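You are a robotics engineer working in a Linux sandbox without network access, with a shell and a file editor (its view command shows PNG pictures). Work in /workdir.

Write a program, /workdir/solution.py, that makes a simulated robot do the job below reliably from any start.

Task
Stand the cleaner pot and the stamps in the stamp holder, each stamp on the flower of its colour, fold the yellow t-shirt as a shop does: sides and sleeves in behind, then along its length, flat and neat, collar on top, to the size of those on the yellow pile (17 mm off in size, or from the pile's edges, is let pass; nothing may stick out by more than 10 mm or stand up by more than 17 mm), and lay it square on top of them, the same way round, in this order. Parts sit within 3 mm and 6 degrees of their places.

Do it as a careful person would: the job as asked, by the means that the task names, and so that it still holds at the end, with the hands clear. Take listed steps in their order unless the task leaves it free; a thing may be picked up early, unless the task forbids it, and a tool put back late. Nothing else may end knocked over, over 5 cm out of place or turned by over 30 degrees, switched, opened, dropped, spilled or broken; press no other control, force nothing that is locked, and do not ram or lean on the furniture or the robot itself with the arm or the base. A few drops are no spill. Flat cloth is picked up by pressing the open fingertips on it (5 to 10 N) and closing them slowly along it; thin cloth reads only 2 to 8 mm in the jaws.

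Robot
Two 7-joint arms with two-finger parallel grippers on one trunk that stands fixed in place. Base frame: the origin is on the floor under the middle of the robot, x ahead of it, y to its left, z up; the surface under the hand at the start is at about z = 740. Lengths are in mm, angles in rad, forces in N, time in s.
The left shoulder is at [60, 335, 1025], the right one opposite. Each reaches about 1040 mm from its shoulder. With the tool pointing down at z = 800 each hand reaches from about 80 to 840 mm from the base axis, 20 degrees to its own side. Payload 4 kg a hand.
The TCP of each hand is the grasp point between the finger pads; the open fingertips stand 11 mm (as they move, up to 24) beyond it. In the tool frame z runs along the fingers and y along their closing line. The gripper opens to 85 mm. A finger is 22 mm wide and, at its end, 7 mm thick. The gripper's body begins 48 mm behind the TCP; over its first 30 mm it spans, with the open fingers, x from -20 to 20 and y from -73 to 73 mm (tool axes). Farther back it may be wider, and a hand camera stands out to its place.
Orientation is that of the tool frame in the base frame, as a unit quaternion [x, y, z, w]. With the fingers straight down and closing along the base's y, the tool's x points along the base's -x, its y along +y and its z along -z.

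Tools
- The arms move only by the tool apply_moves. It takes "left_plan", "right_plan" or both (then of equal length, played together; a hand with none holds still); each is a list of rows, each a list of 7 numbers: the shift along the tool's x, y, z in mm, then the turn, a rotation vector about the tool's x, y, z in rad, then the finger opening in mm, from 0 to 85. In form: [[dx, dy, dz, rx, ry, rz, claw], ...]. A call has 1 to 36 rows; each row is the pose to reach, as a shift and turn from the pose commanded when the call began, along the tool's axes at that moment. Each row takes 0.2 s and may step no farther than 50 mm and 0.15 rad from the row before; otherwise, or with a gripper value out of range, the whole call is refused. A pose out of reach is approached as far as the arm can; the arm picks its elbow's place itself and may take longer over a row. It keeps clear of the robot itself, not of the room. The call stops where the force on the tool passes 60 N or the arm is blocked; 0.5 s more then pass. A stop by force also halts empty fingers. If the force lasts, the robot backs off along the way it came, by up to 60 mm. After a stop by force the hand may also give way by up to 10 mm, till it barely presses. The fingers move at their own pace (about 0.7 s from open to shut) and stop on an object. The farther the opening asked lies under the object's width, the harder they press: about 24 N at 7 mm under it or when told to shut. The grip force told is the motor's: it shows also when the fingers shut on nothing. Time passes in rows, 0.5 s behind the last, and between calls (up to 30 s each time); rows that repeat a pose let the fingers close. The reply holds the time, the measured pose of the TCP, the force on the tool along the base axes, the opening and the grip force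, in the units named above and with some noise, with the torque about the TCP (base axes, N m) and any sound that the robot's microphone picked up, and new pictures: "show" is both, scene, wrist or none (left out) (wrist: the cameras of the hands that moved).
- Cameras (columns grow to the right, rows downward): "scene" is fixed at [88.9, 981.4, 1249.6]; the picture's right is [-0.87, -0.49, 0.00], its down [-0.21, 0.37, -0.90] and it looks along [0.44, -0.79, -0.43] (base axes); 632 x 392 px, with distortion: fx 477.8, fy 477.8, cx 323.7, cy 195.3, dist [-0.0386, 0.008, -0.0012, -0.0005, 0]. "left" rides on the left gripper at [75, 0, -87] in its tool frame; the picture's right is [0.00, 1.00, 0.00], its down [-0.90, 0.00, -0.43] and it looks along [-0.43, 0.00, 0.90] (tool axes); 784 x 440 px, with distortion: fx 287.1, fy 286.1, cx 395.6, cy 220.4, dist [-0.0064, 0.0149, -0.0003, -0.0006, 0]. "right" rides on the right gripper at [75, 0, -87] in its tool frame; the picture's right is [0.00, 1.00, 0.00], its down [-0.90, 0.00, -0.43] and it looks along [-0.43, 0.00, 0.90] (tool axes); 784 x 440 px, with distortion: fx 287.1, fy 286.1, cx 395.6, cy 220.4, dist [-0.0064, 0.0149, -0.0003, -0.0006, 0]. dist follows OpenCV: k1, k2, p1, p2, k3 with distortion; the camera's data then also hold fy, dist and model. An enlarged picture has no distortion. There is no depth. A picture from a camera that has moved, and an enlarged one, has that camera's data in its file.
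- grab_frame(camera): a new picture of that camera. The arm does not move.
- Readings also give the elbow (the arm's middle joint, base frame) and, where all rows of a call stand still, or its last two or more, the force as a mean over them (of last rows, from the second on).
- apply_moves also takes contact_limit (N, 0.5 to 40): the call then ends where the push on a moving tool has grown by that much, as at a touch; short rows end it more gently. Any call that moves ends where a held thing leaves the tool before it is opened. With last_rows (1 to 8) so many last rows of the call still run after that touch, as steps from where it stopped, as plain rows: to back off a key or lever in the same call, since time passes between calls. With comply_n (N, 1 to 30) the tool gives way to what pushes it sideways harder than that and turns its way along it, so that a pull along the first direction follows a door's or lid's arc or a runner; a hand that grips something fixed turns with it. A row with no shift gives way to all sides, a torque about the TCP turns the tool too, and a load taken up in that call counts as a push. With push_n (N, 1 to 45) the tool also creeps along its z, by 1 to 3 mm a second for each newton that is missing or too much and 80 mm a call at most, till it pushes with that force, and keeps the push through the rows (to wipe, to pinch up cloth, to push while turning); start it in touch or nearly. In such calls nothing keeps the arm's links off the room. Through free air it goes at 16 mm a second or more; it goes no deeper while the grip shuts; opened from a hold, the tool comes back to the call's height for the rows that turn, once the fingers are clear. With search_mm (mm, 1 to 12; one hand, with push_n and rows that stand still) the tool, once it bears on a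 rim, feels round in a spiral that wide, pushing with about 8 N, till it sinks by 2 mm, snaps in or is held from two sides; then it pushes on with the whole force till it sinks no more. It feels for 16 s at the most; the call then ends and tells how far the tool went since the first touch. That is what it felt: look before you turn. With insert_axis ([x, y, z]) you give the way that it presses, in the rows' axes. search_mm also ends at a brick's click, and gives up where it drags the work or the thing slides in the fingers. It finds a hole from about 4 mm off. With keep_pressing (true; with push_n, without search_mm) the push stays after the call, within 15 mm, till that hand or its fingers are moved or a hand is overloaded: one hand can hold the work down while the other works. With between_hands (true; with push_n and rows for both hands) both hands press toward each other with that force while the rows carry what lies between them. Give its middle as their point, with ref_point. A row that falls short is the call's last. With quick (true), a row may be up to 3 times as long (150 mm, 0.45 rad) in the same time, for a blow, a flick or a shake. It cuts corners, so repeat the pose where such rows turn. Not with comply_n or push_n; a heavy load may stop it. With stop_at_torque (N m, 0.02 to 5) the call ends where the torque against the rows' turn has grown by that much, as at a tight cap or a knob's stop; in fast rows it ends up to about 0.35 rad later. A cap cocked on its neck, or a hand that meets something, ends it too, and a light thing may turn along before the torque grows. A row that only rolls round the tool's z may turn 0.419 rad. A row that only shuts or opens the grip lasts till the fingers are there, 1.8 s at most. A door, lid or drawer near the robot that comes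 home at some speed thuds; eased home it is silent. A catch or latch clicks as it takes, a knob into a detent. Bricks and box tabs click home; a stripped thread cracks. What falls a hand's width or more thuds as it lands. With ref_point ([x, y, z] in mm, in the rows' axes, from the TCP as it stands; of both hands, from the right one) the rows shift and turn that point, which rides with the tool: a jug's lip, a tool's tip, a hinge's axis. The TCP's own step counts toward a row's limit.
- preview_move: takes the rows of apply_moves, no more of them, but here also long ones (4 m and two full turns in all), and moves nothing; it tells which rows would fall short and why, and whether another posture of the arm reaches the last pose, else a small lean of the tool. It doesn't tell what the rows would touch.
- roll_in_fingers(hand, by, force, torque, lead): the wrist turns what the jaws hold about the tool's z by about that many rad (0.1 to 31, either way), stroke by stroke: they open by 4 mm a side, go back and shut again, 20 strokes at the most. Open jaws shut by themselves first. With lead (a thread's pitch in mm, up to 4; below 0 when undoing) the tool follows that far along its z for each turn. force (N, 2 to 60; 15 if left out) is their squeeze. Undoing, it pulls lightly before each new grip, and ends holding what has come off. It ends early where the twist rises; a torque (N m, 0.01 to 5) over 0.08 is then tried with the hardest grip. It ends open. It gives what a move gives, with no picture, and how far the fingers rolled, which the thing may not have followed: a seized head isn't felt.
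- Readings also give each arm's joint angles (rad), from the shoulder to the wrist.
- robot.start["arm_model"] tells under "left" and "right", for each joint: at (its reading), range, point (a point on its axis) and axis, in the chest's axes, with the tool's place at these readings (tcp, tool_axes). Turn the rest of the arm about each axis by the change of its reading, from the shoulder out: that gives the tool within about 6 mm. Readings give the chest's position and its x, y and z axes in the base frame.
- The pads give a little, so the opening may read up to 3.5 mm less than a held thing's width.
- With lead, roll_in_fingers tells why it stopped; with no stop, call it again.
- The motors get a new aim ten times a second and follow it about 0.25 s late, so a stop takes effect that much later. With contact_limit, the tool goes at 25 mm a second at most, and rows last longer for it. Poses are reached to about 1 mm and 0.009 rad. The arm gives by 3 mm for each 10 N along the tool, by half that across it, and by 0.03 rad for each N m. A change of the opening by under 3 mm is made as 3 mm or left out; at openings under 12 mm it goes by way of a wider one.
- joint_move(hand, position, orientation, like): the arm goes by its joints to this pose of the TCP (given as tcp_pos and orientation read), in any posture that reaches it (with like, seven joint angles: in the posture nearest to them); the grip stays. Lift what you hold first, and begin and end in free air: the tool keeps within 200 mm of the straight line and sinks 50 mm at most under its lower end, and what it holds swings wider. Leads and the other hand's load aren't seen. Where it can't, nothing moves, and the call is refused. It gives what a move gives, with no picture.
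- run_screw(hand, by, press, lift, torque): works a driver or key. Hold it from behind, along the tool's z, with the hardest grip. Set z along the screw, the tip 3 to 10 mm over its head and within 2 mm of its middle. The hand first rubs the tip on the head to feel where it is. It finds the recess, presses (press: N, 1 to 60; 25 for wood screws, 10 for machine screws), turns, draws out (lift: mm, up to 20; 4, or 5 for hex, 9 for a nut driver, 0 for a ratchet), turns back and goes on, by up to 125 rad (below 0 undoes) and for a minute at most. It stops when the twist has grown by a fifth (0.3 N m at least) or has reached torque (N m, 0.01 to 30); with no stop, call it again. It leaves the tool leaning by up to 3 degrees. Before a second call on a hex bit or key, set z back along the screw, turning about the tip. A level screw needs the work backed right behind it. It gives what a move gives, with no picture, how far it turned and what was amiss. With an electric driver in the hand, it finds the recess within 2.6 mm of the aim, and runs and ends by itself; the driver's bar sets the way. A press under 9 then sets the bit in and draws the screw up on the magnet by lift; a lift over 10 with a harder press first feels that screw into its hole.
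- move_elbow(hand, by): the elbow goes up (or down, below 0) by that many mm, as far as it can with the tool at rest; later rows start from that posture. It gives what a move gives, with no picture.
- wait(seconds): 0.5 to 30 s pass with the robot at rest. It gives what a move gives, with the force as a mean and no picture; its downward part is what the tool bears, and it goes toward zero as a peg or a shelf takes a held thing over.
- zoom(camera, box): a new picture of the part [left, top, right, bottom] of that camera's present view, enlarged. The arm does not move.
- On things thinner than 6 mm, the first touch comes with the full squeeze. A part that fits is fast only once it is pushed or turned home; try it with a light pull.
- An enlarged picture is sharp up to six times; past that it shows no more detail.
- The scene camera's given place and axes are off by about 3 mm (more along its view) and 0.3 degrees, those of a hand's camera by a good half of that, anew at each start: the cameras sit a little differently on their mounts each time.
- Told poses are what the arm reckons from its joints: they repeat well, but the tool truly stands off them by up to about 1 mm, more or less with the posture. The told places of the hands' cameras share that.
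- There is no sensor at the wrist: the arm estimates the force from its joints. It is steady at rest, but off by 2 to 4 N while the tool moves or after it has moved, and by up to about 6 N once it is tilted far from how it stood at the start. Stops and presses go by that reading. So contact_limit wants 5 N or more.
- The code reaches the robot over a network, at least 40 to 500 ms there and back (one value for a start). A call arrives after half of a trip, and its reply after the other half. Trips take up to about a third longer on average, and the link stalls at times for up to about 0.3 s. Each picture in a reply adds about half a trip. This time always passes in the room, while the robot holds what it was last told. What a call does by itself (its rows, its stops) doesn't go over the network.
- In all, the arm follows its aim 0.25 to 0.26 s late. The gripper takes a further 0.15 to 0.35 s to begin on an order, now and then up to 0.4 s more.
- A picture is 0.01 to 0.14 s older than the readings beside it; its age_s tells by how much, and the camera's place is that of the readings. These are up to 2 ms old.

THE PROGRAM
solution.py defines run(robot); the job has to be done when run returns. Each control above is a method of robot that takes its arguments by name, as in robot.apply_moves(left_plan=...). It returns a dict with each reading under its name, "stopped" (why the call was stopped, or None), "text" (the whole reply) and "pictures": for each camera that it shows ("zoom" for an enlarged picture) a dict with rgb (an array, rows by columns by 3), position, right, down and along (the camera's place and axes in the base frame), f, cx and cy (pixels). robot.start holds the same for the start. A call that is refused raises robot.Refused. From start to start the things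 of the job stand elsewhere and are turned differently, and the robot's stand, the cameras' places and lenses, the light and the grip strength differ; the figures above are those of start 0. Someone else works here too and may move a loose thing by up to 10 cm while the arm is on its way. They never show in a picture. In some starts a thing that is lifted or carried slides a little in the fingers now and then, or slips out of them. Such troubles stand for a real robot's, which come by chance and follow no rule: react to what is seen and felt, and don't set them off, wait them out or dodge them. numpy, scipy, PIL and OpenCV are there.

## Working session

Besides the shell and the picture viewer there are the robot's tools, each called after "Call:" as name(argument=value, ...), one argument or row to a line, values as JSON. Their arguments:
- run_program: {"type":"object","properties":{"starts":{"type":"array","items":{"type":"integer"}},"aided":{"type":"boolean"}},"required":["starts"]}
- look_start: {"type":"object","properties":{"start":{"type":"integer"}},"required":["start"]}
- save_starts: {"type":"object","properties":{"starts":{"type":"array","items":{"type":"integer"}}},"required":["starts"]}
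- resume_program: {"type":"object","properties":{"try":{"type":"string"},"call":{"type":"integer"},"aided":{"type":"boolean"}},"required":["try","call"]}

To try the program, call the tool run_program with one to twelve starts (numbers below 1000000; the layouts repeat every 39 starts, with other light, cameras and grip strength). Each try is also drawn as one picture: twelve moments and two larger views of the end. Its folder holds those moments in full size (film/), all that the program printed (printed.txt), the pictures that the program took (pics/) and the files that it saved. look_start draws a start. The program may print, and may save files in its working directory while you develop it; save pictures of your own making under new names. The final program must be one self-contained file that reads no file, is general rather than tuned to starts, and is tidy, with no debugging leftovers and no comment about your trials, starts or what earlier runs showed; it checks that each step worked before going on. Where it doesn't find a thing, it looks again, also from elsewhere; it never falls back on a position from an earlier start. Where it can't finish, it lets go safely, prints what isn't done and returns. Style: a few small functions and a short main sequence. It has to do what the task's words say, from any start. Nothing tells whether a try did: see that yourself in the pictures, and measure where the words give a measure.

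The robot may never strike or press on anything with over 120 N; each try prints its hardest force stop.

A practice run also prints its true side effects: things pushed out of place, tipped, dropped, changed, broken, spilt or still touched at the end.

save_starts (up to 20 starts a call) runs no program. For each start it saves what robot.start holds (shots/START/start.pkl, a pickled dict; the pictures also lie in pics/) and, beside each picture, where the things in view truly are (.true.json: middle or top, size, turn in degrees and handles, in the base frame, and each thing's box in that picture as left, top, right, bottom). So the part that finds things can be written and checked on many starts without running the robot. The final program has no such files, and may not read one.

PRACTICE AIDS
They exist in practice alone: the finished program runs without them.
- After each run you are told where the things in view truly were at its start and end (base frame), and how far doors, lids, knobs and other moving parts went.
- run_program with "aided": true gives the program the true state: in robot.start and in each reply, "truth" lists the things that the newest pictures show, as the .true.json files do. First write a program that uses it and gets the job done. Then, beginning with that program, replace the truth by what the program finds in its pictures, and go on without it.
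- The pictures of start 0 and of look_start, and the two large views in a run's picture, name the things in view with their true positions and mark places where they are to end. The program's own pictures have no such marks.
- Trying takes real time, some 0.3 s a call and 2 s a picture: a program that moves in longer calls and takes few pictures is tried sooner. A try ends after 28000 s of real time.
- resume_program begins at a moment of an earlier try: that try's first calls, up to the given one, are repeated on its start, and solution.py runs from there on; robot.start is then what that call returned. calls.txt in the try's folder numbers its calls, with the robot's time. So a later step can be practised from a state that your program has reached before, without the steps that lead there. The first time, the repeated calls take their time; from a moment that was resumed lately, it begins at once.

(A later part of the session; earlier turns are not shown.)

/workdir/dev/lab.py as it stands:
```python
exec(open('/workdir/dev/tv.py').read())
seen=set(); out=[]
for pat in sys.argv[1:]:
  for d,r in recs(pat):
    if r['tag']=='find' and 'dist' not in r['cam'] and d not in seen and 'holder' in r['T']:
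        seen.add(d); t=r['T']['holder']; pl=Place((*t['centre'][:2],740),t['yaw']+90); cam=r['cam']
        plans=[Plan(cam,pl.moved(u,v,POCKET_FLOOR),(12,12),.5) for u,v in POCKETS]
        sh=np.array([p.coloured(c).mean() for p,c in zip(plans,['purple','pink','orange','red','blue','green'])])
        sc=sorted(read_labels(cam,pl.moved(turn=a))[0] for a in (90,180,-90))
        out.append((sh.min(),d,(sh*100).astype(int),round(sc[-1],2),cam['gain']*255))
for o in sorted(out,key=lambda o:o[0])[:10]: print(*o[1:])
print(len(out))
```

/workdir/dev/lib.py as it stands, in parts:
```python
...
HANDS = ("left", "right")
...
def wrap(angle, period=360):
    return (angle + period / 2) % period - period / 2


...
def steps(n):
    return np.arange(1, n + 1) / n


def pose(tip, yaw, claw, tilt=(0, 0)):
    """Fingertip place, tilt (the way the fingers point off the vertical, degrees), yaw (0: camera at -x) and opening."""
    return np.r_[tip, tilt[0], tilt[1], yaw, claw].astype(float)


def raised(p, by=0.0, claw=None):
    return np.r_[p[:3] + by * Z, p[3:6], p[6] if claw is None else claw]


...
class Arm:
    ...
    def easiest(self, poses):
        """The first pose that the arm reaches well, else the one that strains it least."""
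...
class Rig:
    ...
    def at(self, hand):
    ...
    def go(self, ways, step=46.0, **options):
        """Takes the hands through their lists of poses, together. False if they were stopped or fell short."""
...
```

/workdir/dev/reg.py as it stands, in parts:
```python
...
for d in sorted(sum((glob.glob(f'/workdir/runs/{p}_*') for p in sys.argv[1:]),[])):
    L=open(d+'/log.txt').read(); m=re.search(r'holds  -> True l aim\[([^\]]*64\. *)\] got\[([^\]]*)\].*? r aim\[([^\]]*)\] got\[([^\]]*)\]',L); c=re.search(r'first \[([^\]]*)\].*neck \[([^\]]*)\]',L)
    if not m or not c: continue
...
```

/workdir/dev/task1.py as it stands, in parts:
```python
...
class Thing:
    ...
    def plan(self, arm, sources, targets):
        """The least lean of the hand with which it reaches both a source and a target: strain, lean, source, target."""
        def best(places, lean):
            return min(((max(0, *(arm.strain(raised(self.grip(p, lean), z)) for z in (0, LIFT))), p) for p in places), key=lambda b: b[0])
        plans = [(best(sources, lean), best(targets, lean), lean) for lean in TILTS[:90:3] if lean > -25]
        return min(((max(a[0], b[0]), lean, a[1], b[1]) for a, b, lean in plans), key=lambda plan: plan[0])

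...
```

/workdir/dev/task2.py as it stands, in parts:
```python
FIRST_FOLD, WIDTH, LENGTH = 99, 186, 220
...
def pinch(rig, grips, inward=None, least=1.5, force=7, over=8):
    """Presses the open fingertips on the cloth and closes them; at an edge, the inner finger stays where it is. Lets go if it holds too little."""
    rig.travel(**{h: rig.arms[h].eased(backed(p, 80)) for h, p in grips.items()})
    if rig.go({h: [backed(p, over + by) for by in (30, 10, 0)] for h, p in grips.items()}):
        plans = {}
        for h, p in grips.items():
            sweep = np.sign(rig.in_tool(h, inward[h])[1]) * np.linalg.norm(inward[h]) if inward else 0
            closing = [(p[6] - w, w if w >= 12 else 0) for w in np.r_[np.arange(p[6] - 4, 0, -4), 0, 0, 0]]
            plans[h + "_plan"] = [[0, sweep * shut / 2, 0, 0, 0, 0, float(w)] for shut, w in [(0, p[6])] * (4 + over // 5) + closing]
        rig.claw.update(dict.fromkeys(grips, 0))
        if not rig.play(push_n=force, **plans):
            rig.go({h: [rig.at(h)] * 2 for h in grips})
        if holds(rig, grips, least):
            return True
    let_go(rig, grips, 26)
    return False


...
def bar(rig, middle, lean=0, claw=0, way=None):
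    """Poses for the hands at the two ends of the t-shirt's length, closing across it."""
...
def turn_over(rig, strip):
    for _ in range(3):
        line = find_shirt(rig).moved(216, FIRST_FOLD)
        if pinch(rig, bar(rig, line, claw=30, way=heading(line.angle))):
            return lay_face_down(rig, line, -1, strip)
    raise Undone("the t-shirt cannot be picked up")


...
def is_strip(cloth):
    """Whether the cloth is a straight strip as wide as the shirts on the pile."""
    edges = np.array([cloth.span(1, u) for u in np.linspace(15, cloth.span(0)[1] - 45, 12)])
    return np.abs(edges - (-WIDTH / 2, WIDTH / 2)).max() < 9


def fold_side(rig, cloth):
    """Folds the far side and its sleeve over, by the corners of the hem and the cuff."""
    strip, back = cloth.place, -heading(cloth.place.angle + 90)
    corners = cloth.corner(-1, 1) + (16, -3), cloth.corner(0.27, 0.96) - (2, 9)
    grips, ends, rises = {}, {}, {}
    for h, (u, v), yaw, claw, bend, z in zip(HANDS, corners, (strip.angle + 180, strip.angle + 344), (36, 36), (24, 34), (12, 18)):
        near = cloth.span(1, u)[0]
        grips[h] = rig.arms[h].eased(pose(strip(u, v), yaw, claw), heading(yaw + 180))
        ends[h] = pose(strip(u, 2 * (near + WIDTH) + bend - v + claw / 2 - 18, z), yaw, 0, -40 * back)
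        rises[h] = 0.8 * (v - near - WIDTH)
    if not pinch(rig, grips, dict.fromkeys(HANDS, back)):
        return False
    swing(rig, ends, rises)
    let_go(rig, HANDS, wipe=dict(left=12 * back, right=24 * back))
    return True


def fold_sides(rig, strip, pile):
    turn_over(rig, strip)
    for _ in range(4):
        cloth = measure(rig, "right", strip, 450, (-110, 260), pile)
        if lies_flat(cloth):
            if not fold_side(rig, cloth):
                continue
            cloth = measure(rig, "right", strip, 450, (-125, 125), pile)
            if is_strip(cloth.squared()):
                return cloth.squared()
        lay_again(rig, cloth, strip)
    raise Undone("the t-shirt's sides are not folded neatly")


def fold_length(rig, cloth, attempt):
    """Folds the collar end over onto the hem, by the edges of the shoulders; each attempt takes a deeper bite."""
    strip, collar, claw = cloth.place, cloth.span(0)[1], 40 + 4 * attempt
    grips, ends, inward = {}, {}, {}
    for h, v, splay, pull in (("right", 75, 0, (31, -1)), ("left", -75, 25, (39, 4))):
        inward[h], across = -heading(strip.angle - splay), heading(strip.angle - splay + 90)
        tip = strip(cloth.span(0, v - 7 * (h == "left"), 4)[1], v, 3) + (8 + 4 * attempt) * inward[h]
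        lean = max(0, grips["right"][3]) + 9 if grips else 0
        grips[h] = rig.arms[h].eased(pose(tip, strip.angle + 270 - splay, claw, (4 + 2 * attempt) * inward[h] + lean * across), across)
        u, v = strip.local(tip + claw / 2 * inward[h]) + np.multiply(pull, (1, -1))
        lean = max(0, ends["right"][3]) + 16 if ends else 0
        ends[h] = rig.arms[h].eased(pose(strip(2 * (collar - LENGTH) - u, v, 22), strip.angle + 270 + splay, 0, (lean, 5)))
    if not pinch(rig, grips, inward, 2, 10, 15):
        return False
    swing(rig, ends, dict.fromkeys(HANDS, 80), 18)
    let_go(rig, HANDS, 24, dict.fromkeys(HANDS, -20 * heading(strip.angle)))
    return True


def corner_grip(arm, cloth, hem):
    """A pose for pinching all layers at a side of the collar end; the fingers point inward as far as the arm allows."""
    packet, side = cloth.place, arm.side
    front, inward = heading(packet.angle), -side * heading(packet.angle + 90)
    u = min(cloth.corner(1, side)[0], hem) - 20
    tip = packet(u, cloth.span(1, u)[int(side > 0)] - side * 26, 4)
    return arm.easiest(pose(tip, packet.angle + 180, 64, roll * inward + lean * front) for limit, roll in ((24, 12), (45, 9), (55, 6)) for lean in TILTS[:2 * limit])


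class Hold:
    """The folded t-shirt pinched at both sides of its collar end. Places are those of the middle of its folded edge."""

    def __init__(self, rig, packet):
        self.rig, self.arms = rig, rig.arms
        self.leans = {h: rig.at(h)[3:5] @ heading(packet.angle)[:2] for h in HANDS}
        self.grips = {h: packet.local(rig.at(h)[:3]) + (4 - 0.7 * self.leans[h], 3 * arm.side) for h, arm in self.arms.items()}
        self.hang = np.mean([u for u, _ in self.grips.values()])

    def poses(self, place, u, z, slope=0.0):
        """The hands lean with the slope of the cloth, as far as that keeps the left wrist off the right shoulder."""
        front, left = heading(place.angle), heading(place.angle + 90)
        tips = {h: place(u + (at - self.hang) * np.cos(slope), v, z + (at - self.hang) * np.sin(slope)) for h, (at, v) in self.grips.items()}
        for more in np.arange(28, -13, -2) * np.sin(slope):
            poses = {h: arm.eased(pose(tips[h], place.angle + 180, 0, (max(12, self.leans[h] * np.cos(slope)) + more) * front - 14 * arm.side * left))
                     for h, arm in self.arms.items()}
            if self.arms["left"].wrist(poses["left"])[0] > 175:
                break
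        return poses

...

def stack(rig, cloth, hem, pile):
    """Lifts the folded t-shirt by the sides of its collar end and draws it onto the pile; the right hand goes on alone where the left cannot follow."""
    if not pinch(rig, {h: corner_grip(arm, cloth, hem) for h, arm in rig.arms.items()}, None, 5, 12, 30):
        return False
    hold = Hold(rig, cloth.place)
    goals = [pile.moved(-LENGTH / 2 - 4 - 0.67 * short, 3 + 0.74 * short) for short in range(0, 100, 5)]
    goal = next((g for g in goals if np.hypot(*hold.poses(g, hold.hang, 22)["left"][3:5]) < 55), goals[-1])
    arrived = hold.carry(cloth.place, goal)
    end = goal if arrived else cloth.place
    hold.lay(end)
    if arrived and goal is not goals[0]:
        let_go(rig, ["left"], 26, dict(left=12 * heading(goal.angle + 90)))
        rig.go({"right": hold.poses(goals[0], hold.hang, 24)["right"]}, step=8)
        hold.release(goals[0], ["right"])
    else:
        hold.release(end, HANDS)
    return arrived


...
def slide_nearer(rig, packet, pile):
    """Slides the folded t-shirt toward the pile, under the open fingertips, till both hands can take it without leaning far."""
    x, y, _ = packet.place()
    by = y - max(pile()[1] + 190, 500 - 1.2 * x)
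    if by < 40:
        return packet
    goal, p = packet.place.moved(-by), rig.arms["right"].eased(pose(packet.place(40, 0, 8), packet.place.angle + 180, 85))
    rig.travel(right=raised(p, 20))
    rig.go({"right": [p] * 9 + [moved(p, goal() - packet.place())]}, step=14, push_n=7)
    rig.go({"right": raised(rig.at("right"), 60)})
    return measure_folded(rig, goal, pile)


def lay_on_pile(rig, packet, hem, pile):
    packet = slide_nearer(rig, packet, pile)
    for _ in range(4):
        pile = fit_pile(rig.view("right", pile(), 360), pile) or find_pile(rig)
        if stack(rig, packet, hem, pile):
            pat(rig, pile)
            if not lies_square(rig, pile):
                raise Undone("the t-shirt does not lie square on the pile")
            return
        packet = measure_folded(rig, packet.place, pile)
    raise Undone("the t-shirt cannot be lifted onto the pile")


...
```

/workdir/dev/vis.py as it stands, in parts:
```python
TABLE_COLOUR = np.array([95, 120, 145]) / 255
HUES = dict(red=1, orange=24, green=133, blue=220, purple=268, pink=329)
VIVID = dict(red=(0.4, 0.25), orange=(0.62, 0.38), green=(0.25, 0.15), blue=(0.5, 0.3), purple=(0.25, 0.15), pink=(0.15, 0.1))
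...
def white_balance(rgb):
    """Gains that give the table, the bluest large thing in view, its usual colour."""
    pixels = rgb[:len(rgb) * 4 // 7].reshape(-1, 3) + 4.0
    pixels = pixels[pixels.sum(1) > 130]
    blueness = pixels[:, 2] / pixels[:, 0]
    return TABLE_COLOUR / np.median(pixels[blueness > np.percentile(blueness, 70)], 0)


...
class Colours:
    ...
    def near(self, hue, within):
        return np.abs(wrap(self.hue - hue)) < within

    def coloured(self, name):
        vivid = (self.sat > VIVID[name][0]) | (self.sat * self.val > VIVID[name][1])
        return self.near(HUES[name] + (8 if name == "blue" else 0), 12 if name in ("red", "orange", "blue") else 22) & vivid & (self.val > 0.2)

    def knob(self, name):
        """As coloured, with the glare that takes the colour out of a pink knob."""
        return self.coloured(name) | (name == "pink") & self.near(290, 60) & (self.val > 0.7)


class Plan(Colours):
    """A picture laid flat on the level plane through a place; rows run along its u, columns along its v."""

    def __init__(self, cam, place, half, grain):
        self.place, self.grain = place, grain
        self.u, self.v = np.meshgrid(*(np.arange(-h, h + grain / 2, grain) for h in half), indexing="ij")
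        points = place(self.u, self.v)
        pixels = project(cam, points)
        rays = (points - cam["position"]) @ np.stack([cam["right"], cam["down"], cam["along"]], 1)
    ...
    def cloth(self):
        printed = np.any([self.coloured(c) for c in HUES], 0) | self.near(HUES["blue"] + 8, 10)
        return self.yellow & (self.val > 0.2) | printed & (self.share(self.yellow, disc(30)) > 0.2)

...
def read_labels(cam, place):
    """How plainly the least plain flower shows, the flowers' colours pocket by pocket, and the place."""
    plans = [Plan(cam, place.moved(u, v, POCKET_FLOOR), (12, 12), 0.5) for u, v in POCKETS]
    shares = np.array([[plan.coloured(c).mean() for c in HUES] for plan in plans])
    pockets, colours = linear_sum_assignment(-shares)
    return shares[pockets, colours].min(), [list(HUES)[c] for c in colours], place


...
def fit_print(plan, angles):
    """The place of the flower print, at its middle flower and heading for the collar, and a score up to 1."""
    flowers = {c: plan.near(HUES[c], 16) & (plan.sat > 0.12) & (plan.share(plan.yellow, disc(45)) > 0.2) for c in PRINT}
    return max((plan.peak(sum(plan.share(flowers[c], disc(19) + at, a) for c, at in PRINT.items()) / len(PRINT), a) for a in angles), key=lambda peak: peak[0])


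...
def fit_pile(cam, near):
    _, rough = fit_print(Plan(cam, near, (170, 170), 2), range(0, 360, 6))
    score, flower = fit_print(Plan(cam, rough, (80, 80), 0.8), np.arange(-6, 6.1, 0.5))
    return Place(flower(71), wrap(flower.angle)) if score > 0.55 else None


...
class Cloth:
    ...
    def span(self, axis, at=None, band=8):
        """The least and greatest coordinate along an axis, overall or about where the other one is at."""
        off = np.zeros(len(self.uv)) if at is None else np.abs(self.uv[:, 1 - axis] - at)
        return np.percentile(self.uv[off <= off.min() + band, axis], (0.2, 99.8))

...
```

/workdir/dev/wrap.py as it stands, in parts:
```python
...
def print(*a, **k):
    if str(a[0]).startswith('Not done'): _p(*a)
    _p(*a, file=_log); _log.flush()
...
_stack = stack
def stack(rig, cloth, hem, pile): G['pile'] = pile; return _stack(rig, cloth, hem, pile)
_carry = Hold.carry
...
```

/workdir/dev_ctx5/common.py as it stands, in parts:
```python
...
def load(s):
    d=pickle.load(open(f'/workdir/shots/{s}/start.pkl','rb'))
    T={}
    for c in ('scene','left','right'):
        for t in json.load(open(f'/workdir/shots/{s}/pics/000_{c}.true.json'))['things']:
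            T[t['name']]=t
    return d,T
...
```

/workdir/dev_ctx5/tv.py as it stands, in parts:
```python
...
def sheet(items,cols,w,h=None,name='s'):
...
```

View /workdir/viz/s.png

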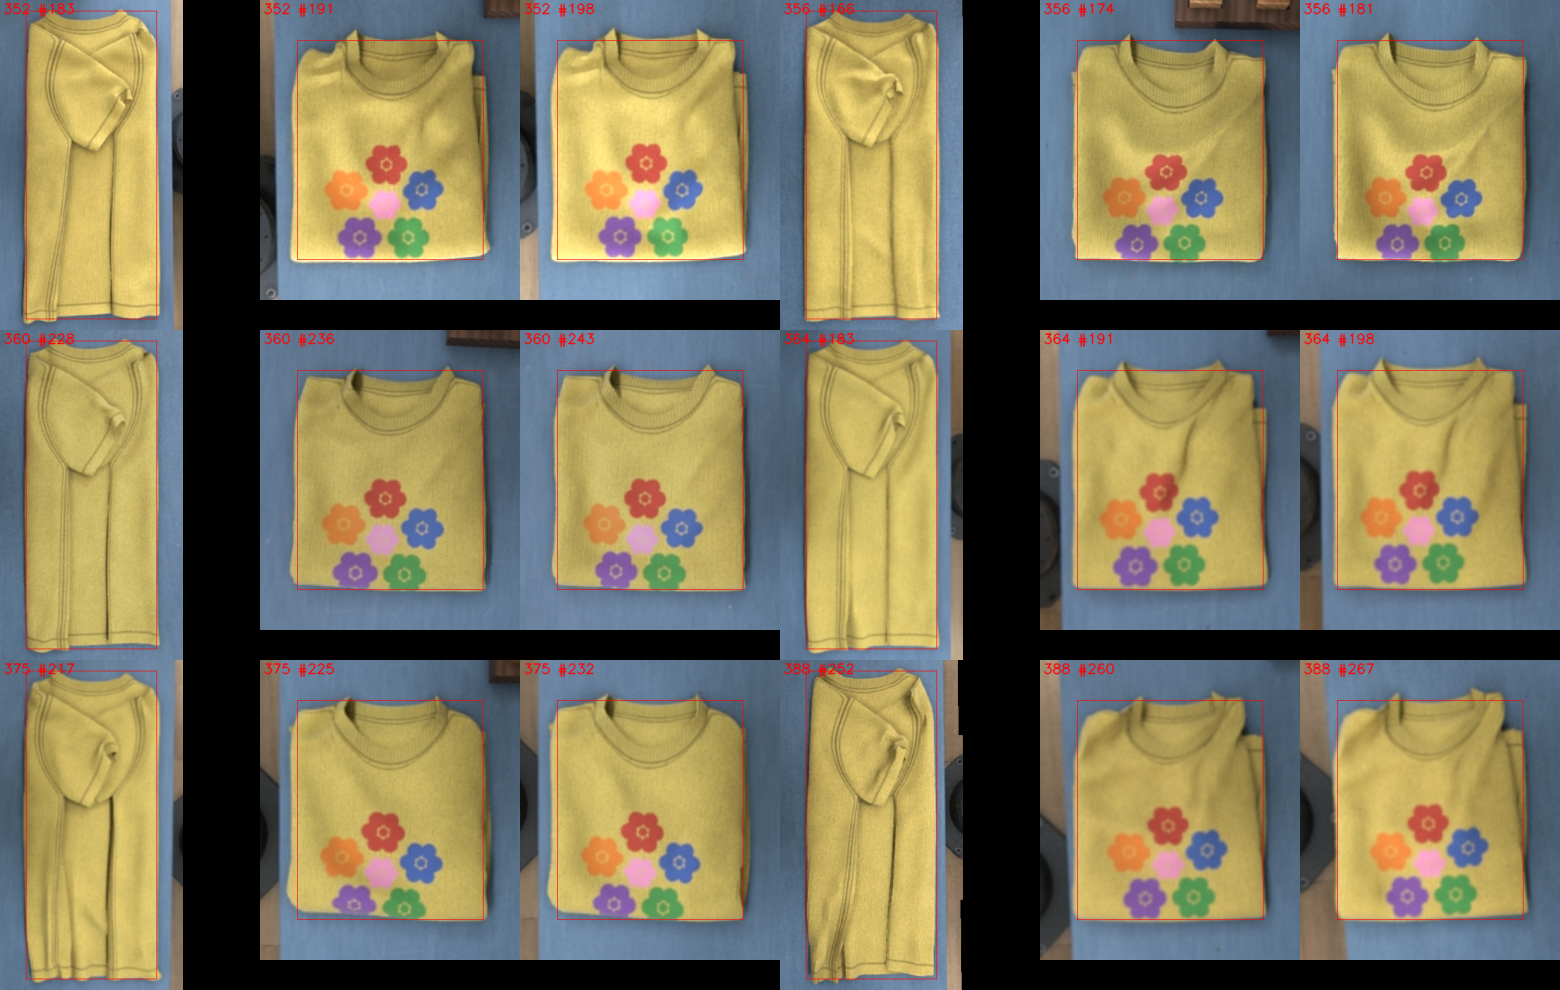

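```bash
cd /workdir && python3 - <<'E'
p='dev/vis.py'; s=open(p).read()
old=s[s.index('    def coloured(self, name):'):s.index('class Plan(')]
new='''    def coloured(self, name):
        """Where a stamp's colour shows; in bright light pink turns pale and bluish."""
        vivid = (self.sat > VIVID[name][0]) | (self.sat * self.val > VIVID[name][1])
        pale = (name == "pink") & self.near(298, 20) & (self.sat > 0.1) & (self.sat < 0.3) & (self.val > 0.55)
        return self.near(HUES[name] + (8 if name == "blue" else 0), 12 if name in ("red", "orange", "blue") else 22) & vivid & (self.val > 0.2) | pale

    def knob(self, name):
        """As coloured, with the glare that takes the colour out of a pink knob."""
        return self.coloured(name) | (name == "pink") & self.near(290, 60) & (self.val > 0.62)


'''
s=s.replace(old,new)
s=s.replace('''"""How plainly the least plain flower shows,''','''"""How plainly all flowers but the faintest show,''')
s=s.replace("return shares[pockets, colours].min(), [","return np.sort(shares[pockets, colours])[1], [")
s=s.replace("flowers = {c: plan.near(HUES[c], 16) & (plan.sat > 0.12) & (plan.share","flowers = {c: (plan.near(HUES[c], 16) & (plan.sat > 0.12) | plan.coloured(c)) & (plan.share")
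open(p,'w').write(s)
p='dev/task2.py'; s=open(p).read()
s=s.replace("bar(rig, line, claw=30, way","bar(rig, line, claw=38, way")
s=s.replace("(36, 36), (24, 34), (12, 18))","(36, 36), (14, 37), (12, 18))")
s=s.replace('''    edges = np.array([cloth.span(1, u) for u in np.linspace(15, cloth.span(0)[1] - 45, 12)])
    return np.abs(edges - (-WIDTH / 2, WIDTH / 2)).max() < 9''','''    edges = np.array([cloth.span(1, u) for u in np.linspace(15, cloth.span(0)[1] - 45, 12)])
    return np.abs(edges - np.outer(np.linspace(WIDTH - 6, WIDTH, 12), (-0.5, 0.5))).max() < 9''')
s=s.replace('''(("right", 75, 0, (31, -1)), ("left", -75, 25, (39, 4)))''','''(("right", 75, 0, (32, 5)), ("left", -75, 25, (39, -2)))''')
s=s.replace(" + np.multiply(pull, (1, -1))"," + pull")
s=s.replace("max(pile()[1] + 190, 500 - 1.2 * x)","max(pile()[1] + 190, -85)").replace("    x, y, _ = packet.place()\n    by = y - ","    by = packet.place()[1] - ")
s=s.replace('''    tip = packet(u, cloth.span(1, u)[int(side > 0)] - side * 26, 4)
    return arm.easiest(pose(tip, packet.angle + 180, 64, roll''','''    edge, shoulder = (cloth.span(1, at, 4)[int(side > 0)] for at in (u, hem + 10))
    bite = np.clip(side * (edge - shoulder) + 20, 26, 35)
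    tip = packet(u, edge - side * bite, 4)
    return arm.easiest(pose(tip, packet.angle + 180, 2 * bite + 12, roll''')
s=s.replace("for w in np.r_[np.arange(p[6] - 4, 0, -4), 0, 0, 0]]","for w in p[6] * np.r_[1 - steps(rows), 0, 0]]")
s=s.replace("        plans = {}\n","        plans, rows = {}, int(max(p[6] for p in grips.values()) / 4)\n")
s=s.replace('''    def __init__(self, rig, packet):
        self.rig, self.arms = rig, rig.arms''','''    def __init__(self, rig, packet, most_lean):
        self.rig, self.arms, self.most_lean = rig, rig.arms, most_lean''')
s=s.replace("np.arange(28, -13, -2)","np.arange(self.most_lean, -13, -2)")
s=s.replace("def stack(rig, cloth, hem, pile):","def stack(rig, cloth, hem, pile, most_lean):").replace("Hold(rig, cloth.place)","Hold(rig, cloth.place, most_lean)")
s=s.replace('''    for _ in range(4):
        pile = fit_pile(''','''    for most_lean in (28, 20, 10, 0):
        pile = fit_pile(''').replace("stack(rig, packet, hem, pile):","stack(rig, packet, hem, pile, most_lean):")
s=s.replace('''    rig.go({"right": raised(rig.at("right"), 60)})
    return measure_folded''','''    rig.go({"right": raised(rig.at("right"), 60)})
    return measure_folded''')
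open(p,'w').write(s)
p='dev/wrap.py'; s=open(p).read()
s=s.replace("def stack(rig, cloth, hem, pile): G['pile'] = pile; return _stack(rig, cloth, hem, pile)","def stack(rig, cloth, hem, pile, *a): G['pile'] = pile; return _stack(rig, cloth, hem, pile, *a)")
open(p,'w').write(s)
p='dev/reg.py'; s=open(p).read()
s=s.replace(r"l aim\[([^\]]*64\. *)\]",r"l aim\[([^\]]* [678]\d\.\d? *)\]")
open(p,'w').write(s)
E
sh dev/build.sh; python3 dev/mock.py 23 | cut -c1-200; python3 dev/lab.py '025_*' '023_start313' | head -4; sed -n '/^def pinch/,/^def holds/p' dev/task2.py
```

```text
Done.
23 (726, -149) [ 656. -569.] t 340 {'lay_on_pile/stack/carry/play.left.roll': 1, 'lay_on_pile/stack/carry/play.left.tilt': 9, 'lay_on_pile/stack/lay/play.left.tilt': 9, 'lay_on_pile/pat/travel/play.le
025_start388 [52 64 51 48 42 51] 0.0 [1.  0.9 0.9]
025_start359 [60 59 44 57 53 59] 0.0 [0.6 0.7 0.7]
025_start378 [62 60 46 57 55 61] 0.0 [0.7 0.7 0.7]
025_start364 [60 68 52 54 48 57] 0.0 [1.  1.  1.1]
def pinch(rig, grips, inward=None, least=1.5, force=7, over=8):
    """Presses the open fingertips on the cloth and closes them; at an edge, the inner finger stays where it is. Lets go if it holds too little."""
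    rig.travel(**{h: rig.arms[h].eased(backed(p, 80)) for h, p in grips.items()})
    if rig.go({h: [backed(p, over + by) for by in (30, 10, 0)] for h, p in grips.items()}):
        plans, rows = {}, int(max(p[6] for p in grips.values()) / 4)
        for h, p in grips.items():
            sweep = np.sign(rig.in_tool(h, inward[h])[1]) * np.linalg.norm(inward[h]) if inward else 0
            closing = [(p[6] - w, w if w >= 12 else 0) for w in p[6] * np.r_[1 - steps(rows), 0, 0]]
            plans[h + "_plan"] = [[0, sweep * shut / 2, 0, 0, 0, 0, float(w)] for shut, w in [(0, p[6])] * (4 + over // 5) + closing]
        rig.claw.update(dict.fromkeys(grips, 0))
        if not rig.play(push_n=force, **plans):
            rig.go({h: [rig.at(h)] * 2 for h in grips})
        if holds(rig, grips, least):
            return True
    let_go(rig, grips, 26)
    return False


def holds(rig, hands, least):
```

Call:
save_starts(
  starts=[1000,1001,1002,1003,1004,1005,1006,1007,1008,1009,1010,1011,1012,1013,1014,1015,1016,1017,1018,1019],
)

```text
shots/1000: start.pkl, pics/000_scene.true.json, pics/000_right.true.json, pics/000_left.true.json
shots/1001: start.pkl, pics/000_scene.true.json, pics/000_right.true.json, pics/000_left.true.json
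shots/1002: start.pkl, pics/000_scene.true.json, pics/000_right.true.json, pics/000_left.true.json
shots/1003: start.pkl, pics/000_scene.true.json, pics/000_right.true.json, pics/000_left.true.json
shots/1004: start.pkl, pics/000_scene.true.json, pics/000_right.true.json, pics/000_left.true.json
shots/1005: start.pkl, pics/000_scene.true.json, pics/000_right.true.json, pics/000_left.true.json
shots/1006: start.pkl, pics/000_scene.true.json, pics/000_right.true.json, pics/000_left.true.json
shots/1007: start.pkl, pics/000_scene.true.json, pics/000_right.true.json, pics/000_left.true.json
shots/1008: start.pkl, pics/000_scene.true.json, pics/000_right.true.json, pics/000_left.true.json
shots/1009: start.pkl, pics/000_scene.true.json, pics/000_right.true.json, pics/000_left.true.json
shots/1010: start.pkl, pics/000_scene.true.json, pics/000_right.true.json, pics/000_left.true.json
shots/1011: start.pkl, pics/000_scene.true.json, pics/000_right.true.json, pics/000_left.true.json
shots/1012: start.pkl, pics/000_scene.true.json, pics/000_right.true.json, pics/000_left.true.json
shots/1013: start.pkl, pics/000_scene.true.json, pics/000_right.true.json, pics/000_left.true.json
shots/1014: start.pkl, pics/000_scene.true.json, pics/000_right.true.json, pics/000_left.true.json
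shots/1015: start.pkl, pics/000_scene.true.json, pics/000_right.true.json, pics/000_left.true.json
shots/1016: start.pkl, pics/000_scene.true.json, pics/000_right.true.json, pics/000_left.true.json
shots/1017: start.pkl, pics/000_scene.true.json, pics/000_right.true.json, pics/000_left.true.json
shots/1018: start.pkl, pics/000_scene.true.json, pics/000_right.true.json, pics/000_left.true.json
shots/1019: start.pkl, pics/000_scene.true.json, pics/000_right.true.json, pics/000_left.true.json
```

Call:
save_starts(
  starts=[1020,1021,1022,1023,1024,1025,1026,1027,1028,1029,1030,1031,1032,1033,1034,1035,1036,1037,1038,1039],
)

```text
shots/1020: start.pkl, pics/000_scene.true.json, pics/000_right.true.json, pics/000_left.true.json
shots/1021: start.pkl, pics/000_scene.true.json, pics/000_right.true.json, pics/000_left.true.json
shots/1022: start.pkl, pics/000_scene.true.json, pics/000_right.true.json, pics/000_left.true.json
shots/1023: start.pkl, pics/000_scene.true.json, pics/000_right.true.json, pics/000_left.true.json
shots/1024: start.pkl, pics/000_scene.true.json, pics/000_right.true.json, pics/000_left.true.json
shots/1025: start.pkl, pics/000_scene.true.json, pics/000_right.true.json, pics/000_left.true.json
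shots/1026: start.pkl, pics/000_scene.true.json, pics/000_right.true.json, pics/000_left.true.json
shots/1027: start.pkl, pics/000_scene.true.json, pics/000_right.true.json, pics/000_left.true.json
shots/1028: start.pkl, pics/000_scene.true.json, pics/000_right.true.json, pics/000_left.true.json
shots/1029: start.pkl, pics/000_scene.true.json, pics/000_right.true.json, pics/000_left.true.json
shots/1030: start.pkl, pics/000_scene.true.json, pics/000_right.true.json, pics/000_left.true.json
shots/1031: start.pkl, pics/000_scene.true.json, pics/000_right.true.json, pics/000_left.true.json
shots/1032: start.pkl, pics/000_scene.true.json, pics/000_right.true.json, pics/000_left.true.json
shots/1033: start.pkl, pics/000_scene.true.json, pics/000_right.true.json, pics/000_left.true.json
shots/1034: start.pkl, pics/000_scene.true.json, pics/000_right.true.json, pics/000_left.true.json
shots/1035: start.pkl, pics/000_scene.true.json, pics/000_right.true.json, pics/000_left.true.json
shots/1036: start.pkl, pics/000_scene.true.json, pics/000_right.true.json, pics/000_left.true.json
shots/1037: start.pkl, pics/000_scene.true.json, pics/000_right.true.json, pics/000_left.true.json
shots/1038: start.pkl, pics/000_scene.true.json, pics/000_right.true.json, pics/000_left.true.json
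shots/1039: start.pkl, pics/000_scene.true.json, pics/000_right.true.json, pics/000_left.true.json
```

Call:
save_starts(
  starts=[1040,1041,1042,1043,1044,1045,1046,1047,1048,1049,1050,1051,1052,1053,1054,1055,1056,1057,1058,1059],
)

```text
shots/1040: start.pkl, pics/000_scene.true.json, pics/000_right.true.json, pics/000_left.true.json
shots/1041: start.pkl, pics/000_scene.true.json, pics/000_right.true.json, pics/000_left.true.json
shots/1042: start.pkl, pics/000_scene.true.json, pics/000_right.true.json, pics/000_left.true.json
shots/1043: start.pkl, pics/000_scene.true.json, pics/000_right.true.json, pics/000_left.true.json
shots/1044: start.pkl, pics/000_scene.true.json, pics/000_right.true.json, pics/000_left.true.json
shots/1045: start.pkl, pics/000_scene.true.json, pics/000_right.true.json, pics/000_left.true.json
shots/1046: start.pkl, pics/000_scene.true.json, pics/000_right.true.json, pics/000_left.true.json
shots/1047: start.pkl, pics/000_scene.true.json, pics/000_right.true.json, pics/000_left.true.json
shots/1048: start.pkl, pics/000_scene.true.json, pics/000_right.true.json, pics/000_left.true.json
shots/1049: start.pkl, pics/000_scene.true.json, pics/000_right.true.json, pics/000_left.true.json
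shots/1050: start.pkl, pics/000_scene.true.json, pics/000_right.true.json, pics/000_left.true.json
shots/1051: start.pkl, pics/000_scene.true.json, pics/000_right.true.json, pics/000_left.true.json
shots/1052: start.pkl, pics/000_scene.true.json, pics/000_right.true.json, pics/000_left.true.json
shots/1053: start.pkl, pics/000_scene.true.json, pics/000_right.true.json, pics/000_left.true.json
shots/1054: start.pkl, pics/000_scene.true.json, pics/000_right.true.json, pics/000_left.true.json
shots/1055: start.pkl, pics/000_scene.true.json, pics/000_right.true.json, pics/000_left.true.json
shots/1056: start.pkl, pics/000_scene.true.json, pics/000_right.true.json, pics/000_left.true.json
shots/1057: start.pkl, pics/000_scene.true.json, pics/000_right.true.json, pics/000_left.true.json
shots/1058: start.pkl, pics/000_scene.true.json, pics/000_right.true.json, pics/000_left.true.json
shots/1059: start.pkl, pics/000_scene.true.json, pics/000_right.true.json, pics/000_left.true.json
```

Call:
save_starts(
  starts=[1060,1061,1062,1063,1064,1065,1066,1067,1068,1069,1070,1071,1072,1073,1074,1075,1076,1077,1078,1079],
)

```text
shots/1060: start.pkl, pics/000_scene.true.json, pics/000_right.true.json, pics/000_left.true.json
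shots/1061: start.pkl, pics/000_scene.true.json, pics/000_right.true.json, pics/000_left.true.json
shots/1062: start.pkl, pics/000_scene.true.json, pics/000_right.true.json, pics/000_left.true.json
shots/1063: start.pkl, pics/000_scene.true.json, pics/000_right.true.json, pics/000_left.true.json
shots/1064: start.pkl, pics/000_scene.true.json, pics/000_right.true.json, pics/000_left.true.json
shots/1065: start.pkl, pics/000_scene.true.json, pics/000_right.true.json, pics/000_left.true.json
shots/1066: start.pkl, pics/000_scene.true.json, pics/000_right.true.json, pics/000_left.true.json
shots/1067: start.pkl, pics/000_scene.true.json, pics/000_right.true.json, pics/000_left.true.json
shots/1068: start.pkl, pics/000_scene.true.json, pics/000_right.true.json, pics/000_left.true.json
shots/1069: start.pkl, pics/000_scene.true.json, pics/000_right.true.json, pics/000_left.true.json
shots/1070: start.pkl, pics/000_scene.true.json, pics/000_right.true.json, pics/000_left.true.json
shots/1071: start.pkl, pics/000_scene.true.json, pics/000_right.true.json, pics/000_left.true.json
shots/1072: start.pkl, pics/000_scene.true.json, pics/000_right.true.json, pics/000_left.true.json
shots/1073: start.pkl, pics/000_scene.true.json, pics/000_right.true.json, pics/000_left.true.json
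shots/1074: start.pkl, pics/000_scene.true.json, pics/000_right.true.json, pics/000_left.true.json
shots/1075: start.pkl, pics/000_scene.true.json, pics/000_right.true.json, pics/000_left.true.json
shots/1076: start.pkl, pics/000_scene.true.json, pics/000_right.true.json, pics/000_left.true.json
shots/1077: start.pkl, pics/000_scene.true.json, pics/000_right.true.json, pics/000_left.true.json
shots/1078: start.pkl, pics/000_scene.true.json, pics/000_right.true.json, pics/000_left.true.json
shots/1079: start.pkl, pics/000_scene.true.json, pics/000_right.true.json, pics/000_left.true.json
```

```bash
cd /workdir && cat > dev/light.py <<'E'
exec(open('/workdir/dev/tv.py').read())
rows=[]; ims={}
for n in range(1000,1080):
    s=pickle.load(open(f'/workdir/shots/{n}/start.pkl','rb')); row=[n]
    for h in HANDS:
        rgb=s['pictures'][h]['rgb']; t=TABLE_COLOUR/white_balance(rgb); c=Colours((rgb*white_balance(rgb)).astype(np.float32)); v=c.val[:250][cv2.erode(c.bare.astype(np.uint8),np.ones((7,7)))[:250]>0]
        g=cv2.cvtColor(rgb,cv2.COLOR_RGB2GRAY).astype(np.float32)
        row+=[t[1],100*t[2]/t[0],100*np.percentile(v,98)/np.percentile(v,10),10*np.median(np.abs(cv2.Laplacian(g,-1))[:250])*100/t[1]]; ims[n,h]=rgb
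    rows.append(row)
R=np.array(rows); items=[]
for k,name in enumerate(('Lbright','Lblue','Lcontrast','Lnoise','Rbright','Rblue','Rcontrast','Rnoise'),1):
    o=np.argsort(R[:,k]); print(name,[(int(R[i,0]),int(R[i,k])) for i in o[:3]],int(np.median(R[:,k])),[(int(R[i,0]),int(R[i,k])) for i in o[-3:]])
    for i in ((o[0],o[-1]) if k%4 in(1,2) else (o[-2],o[-1])): items.append((f'{int(R[i,0])} {name}',ims[int(R[i,0]),HANDS[k>4]]))
sheet(items,4,380)
E
python3 dev/light.py
```

```text
Lbright [(1044, 82), (1065, 95), (1042, 97)] 119 [(1049, 146), (1010, 147), (1037, 149)]
Lblue [(1029, 126), (1001, 130), (1041, 130)] 147 [(1072, 168), (1064, 168), (1028, 177)]
Lcontrast [(1002, 115), (1035, 115), (1030, 116)] 130 [(1024, 168), (1054, 172), (1044, 197)]
Lnoise [(1049, 13), (1072, 15), (1048, 15)] 27 [(1034, 53), (1057, 53), (1004, 54)]
Rbright [(1022, 97), (1006, 98), (1058, 98)] 118 [(1067, 149), (1010, 151), (1017, 156)]
Rblue [(1059, 131), (1018, 131), (1066, 132)] 147 [(1019, 174), (1022, 176), (1037, 182)]
Rcontrast [(1050, 118), (1034, 119), (1041, 121)] 135 [(1024, 171), (1025, 173), (1068, 177)]
Rnoise [(1051, 16), (1076, 16), (1075, 19)] 33 [(1040, 53), (1021, 57), (1036, 58)]
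```

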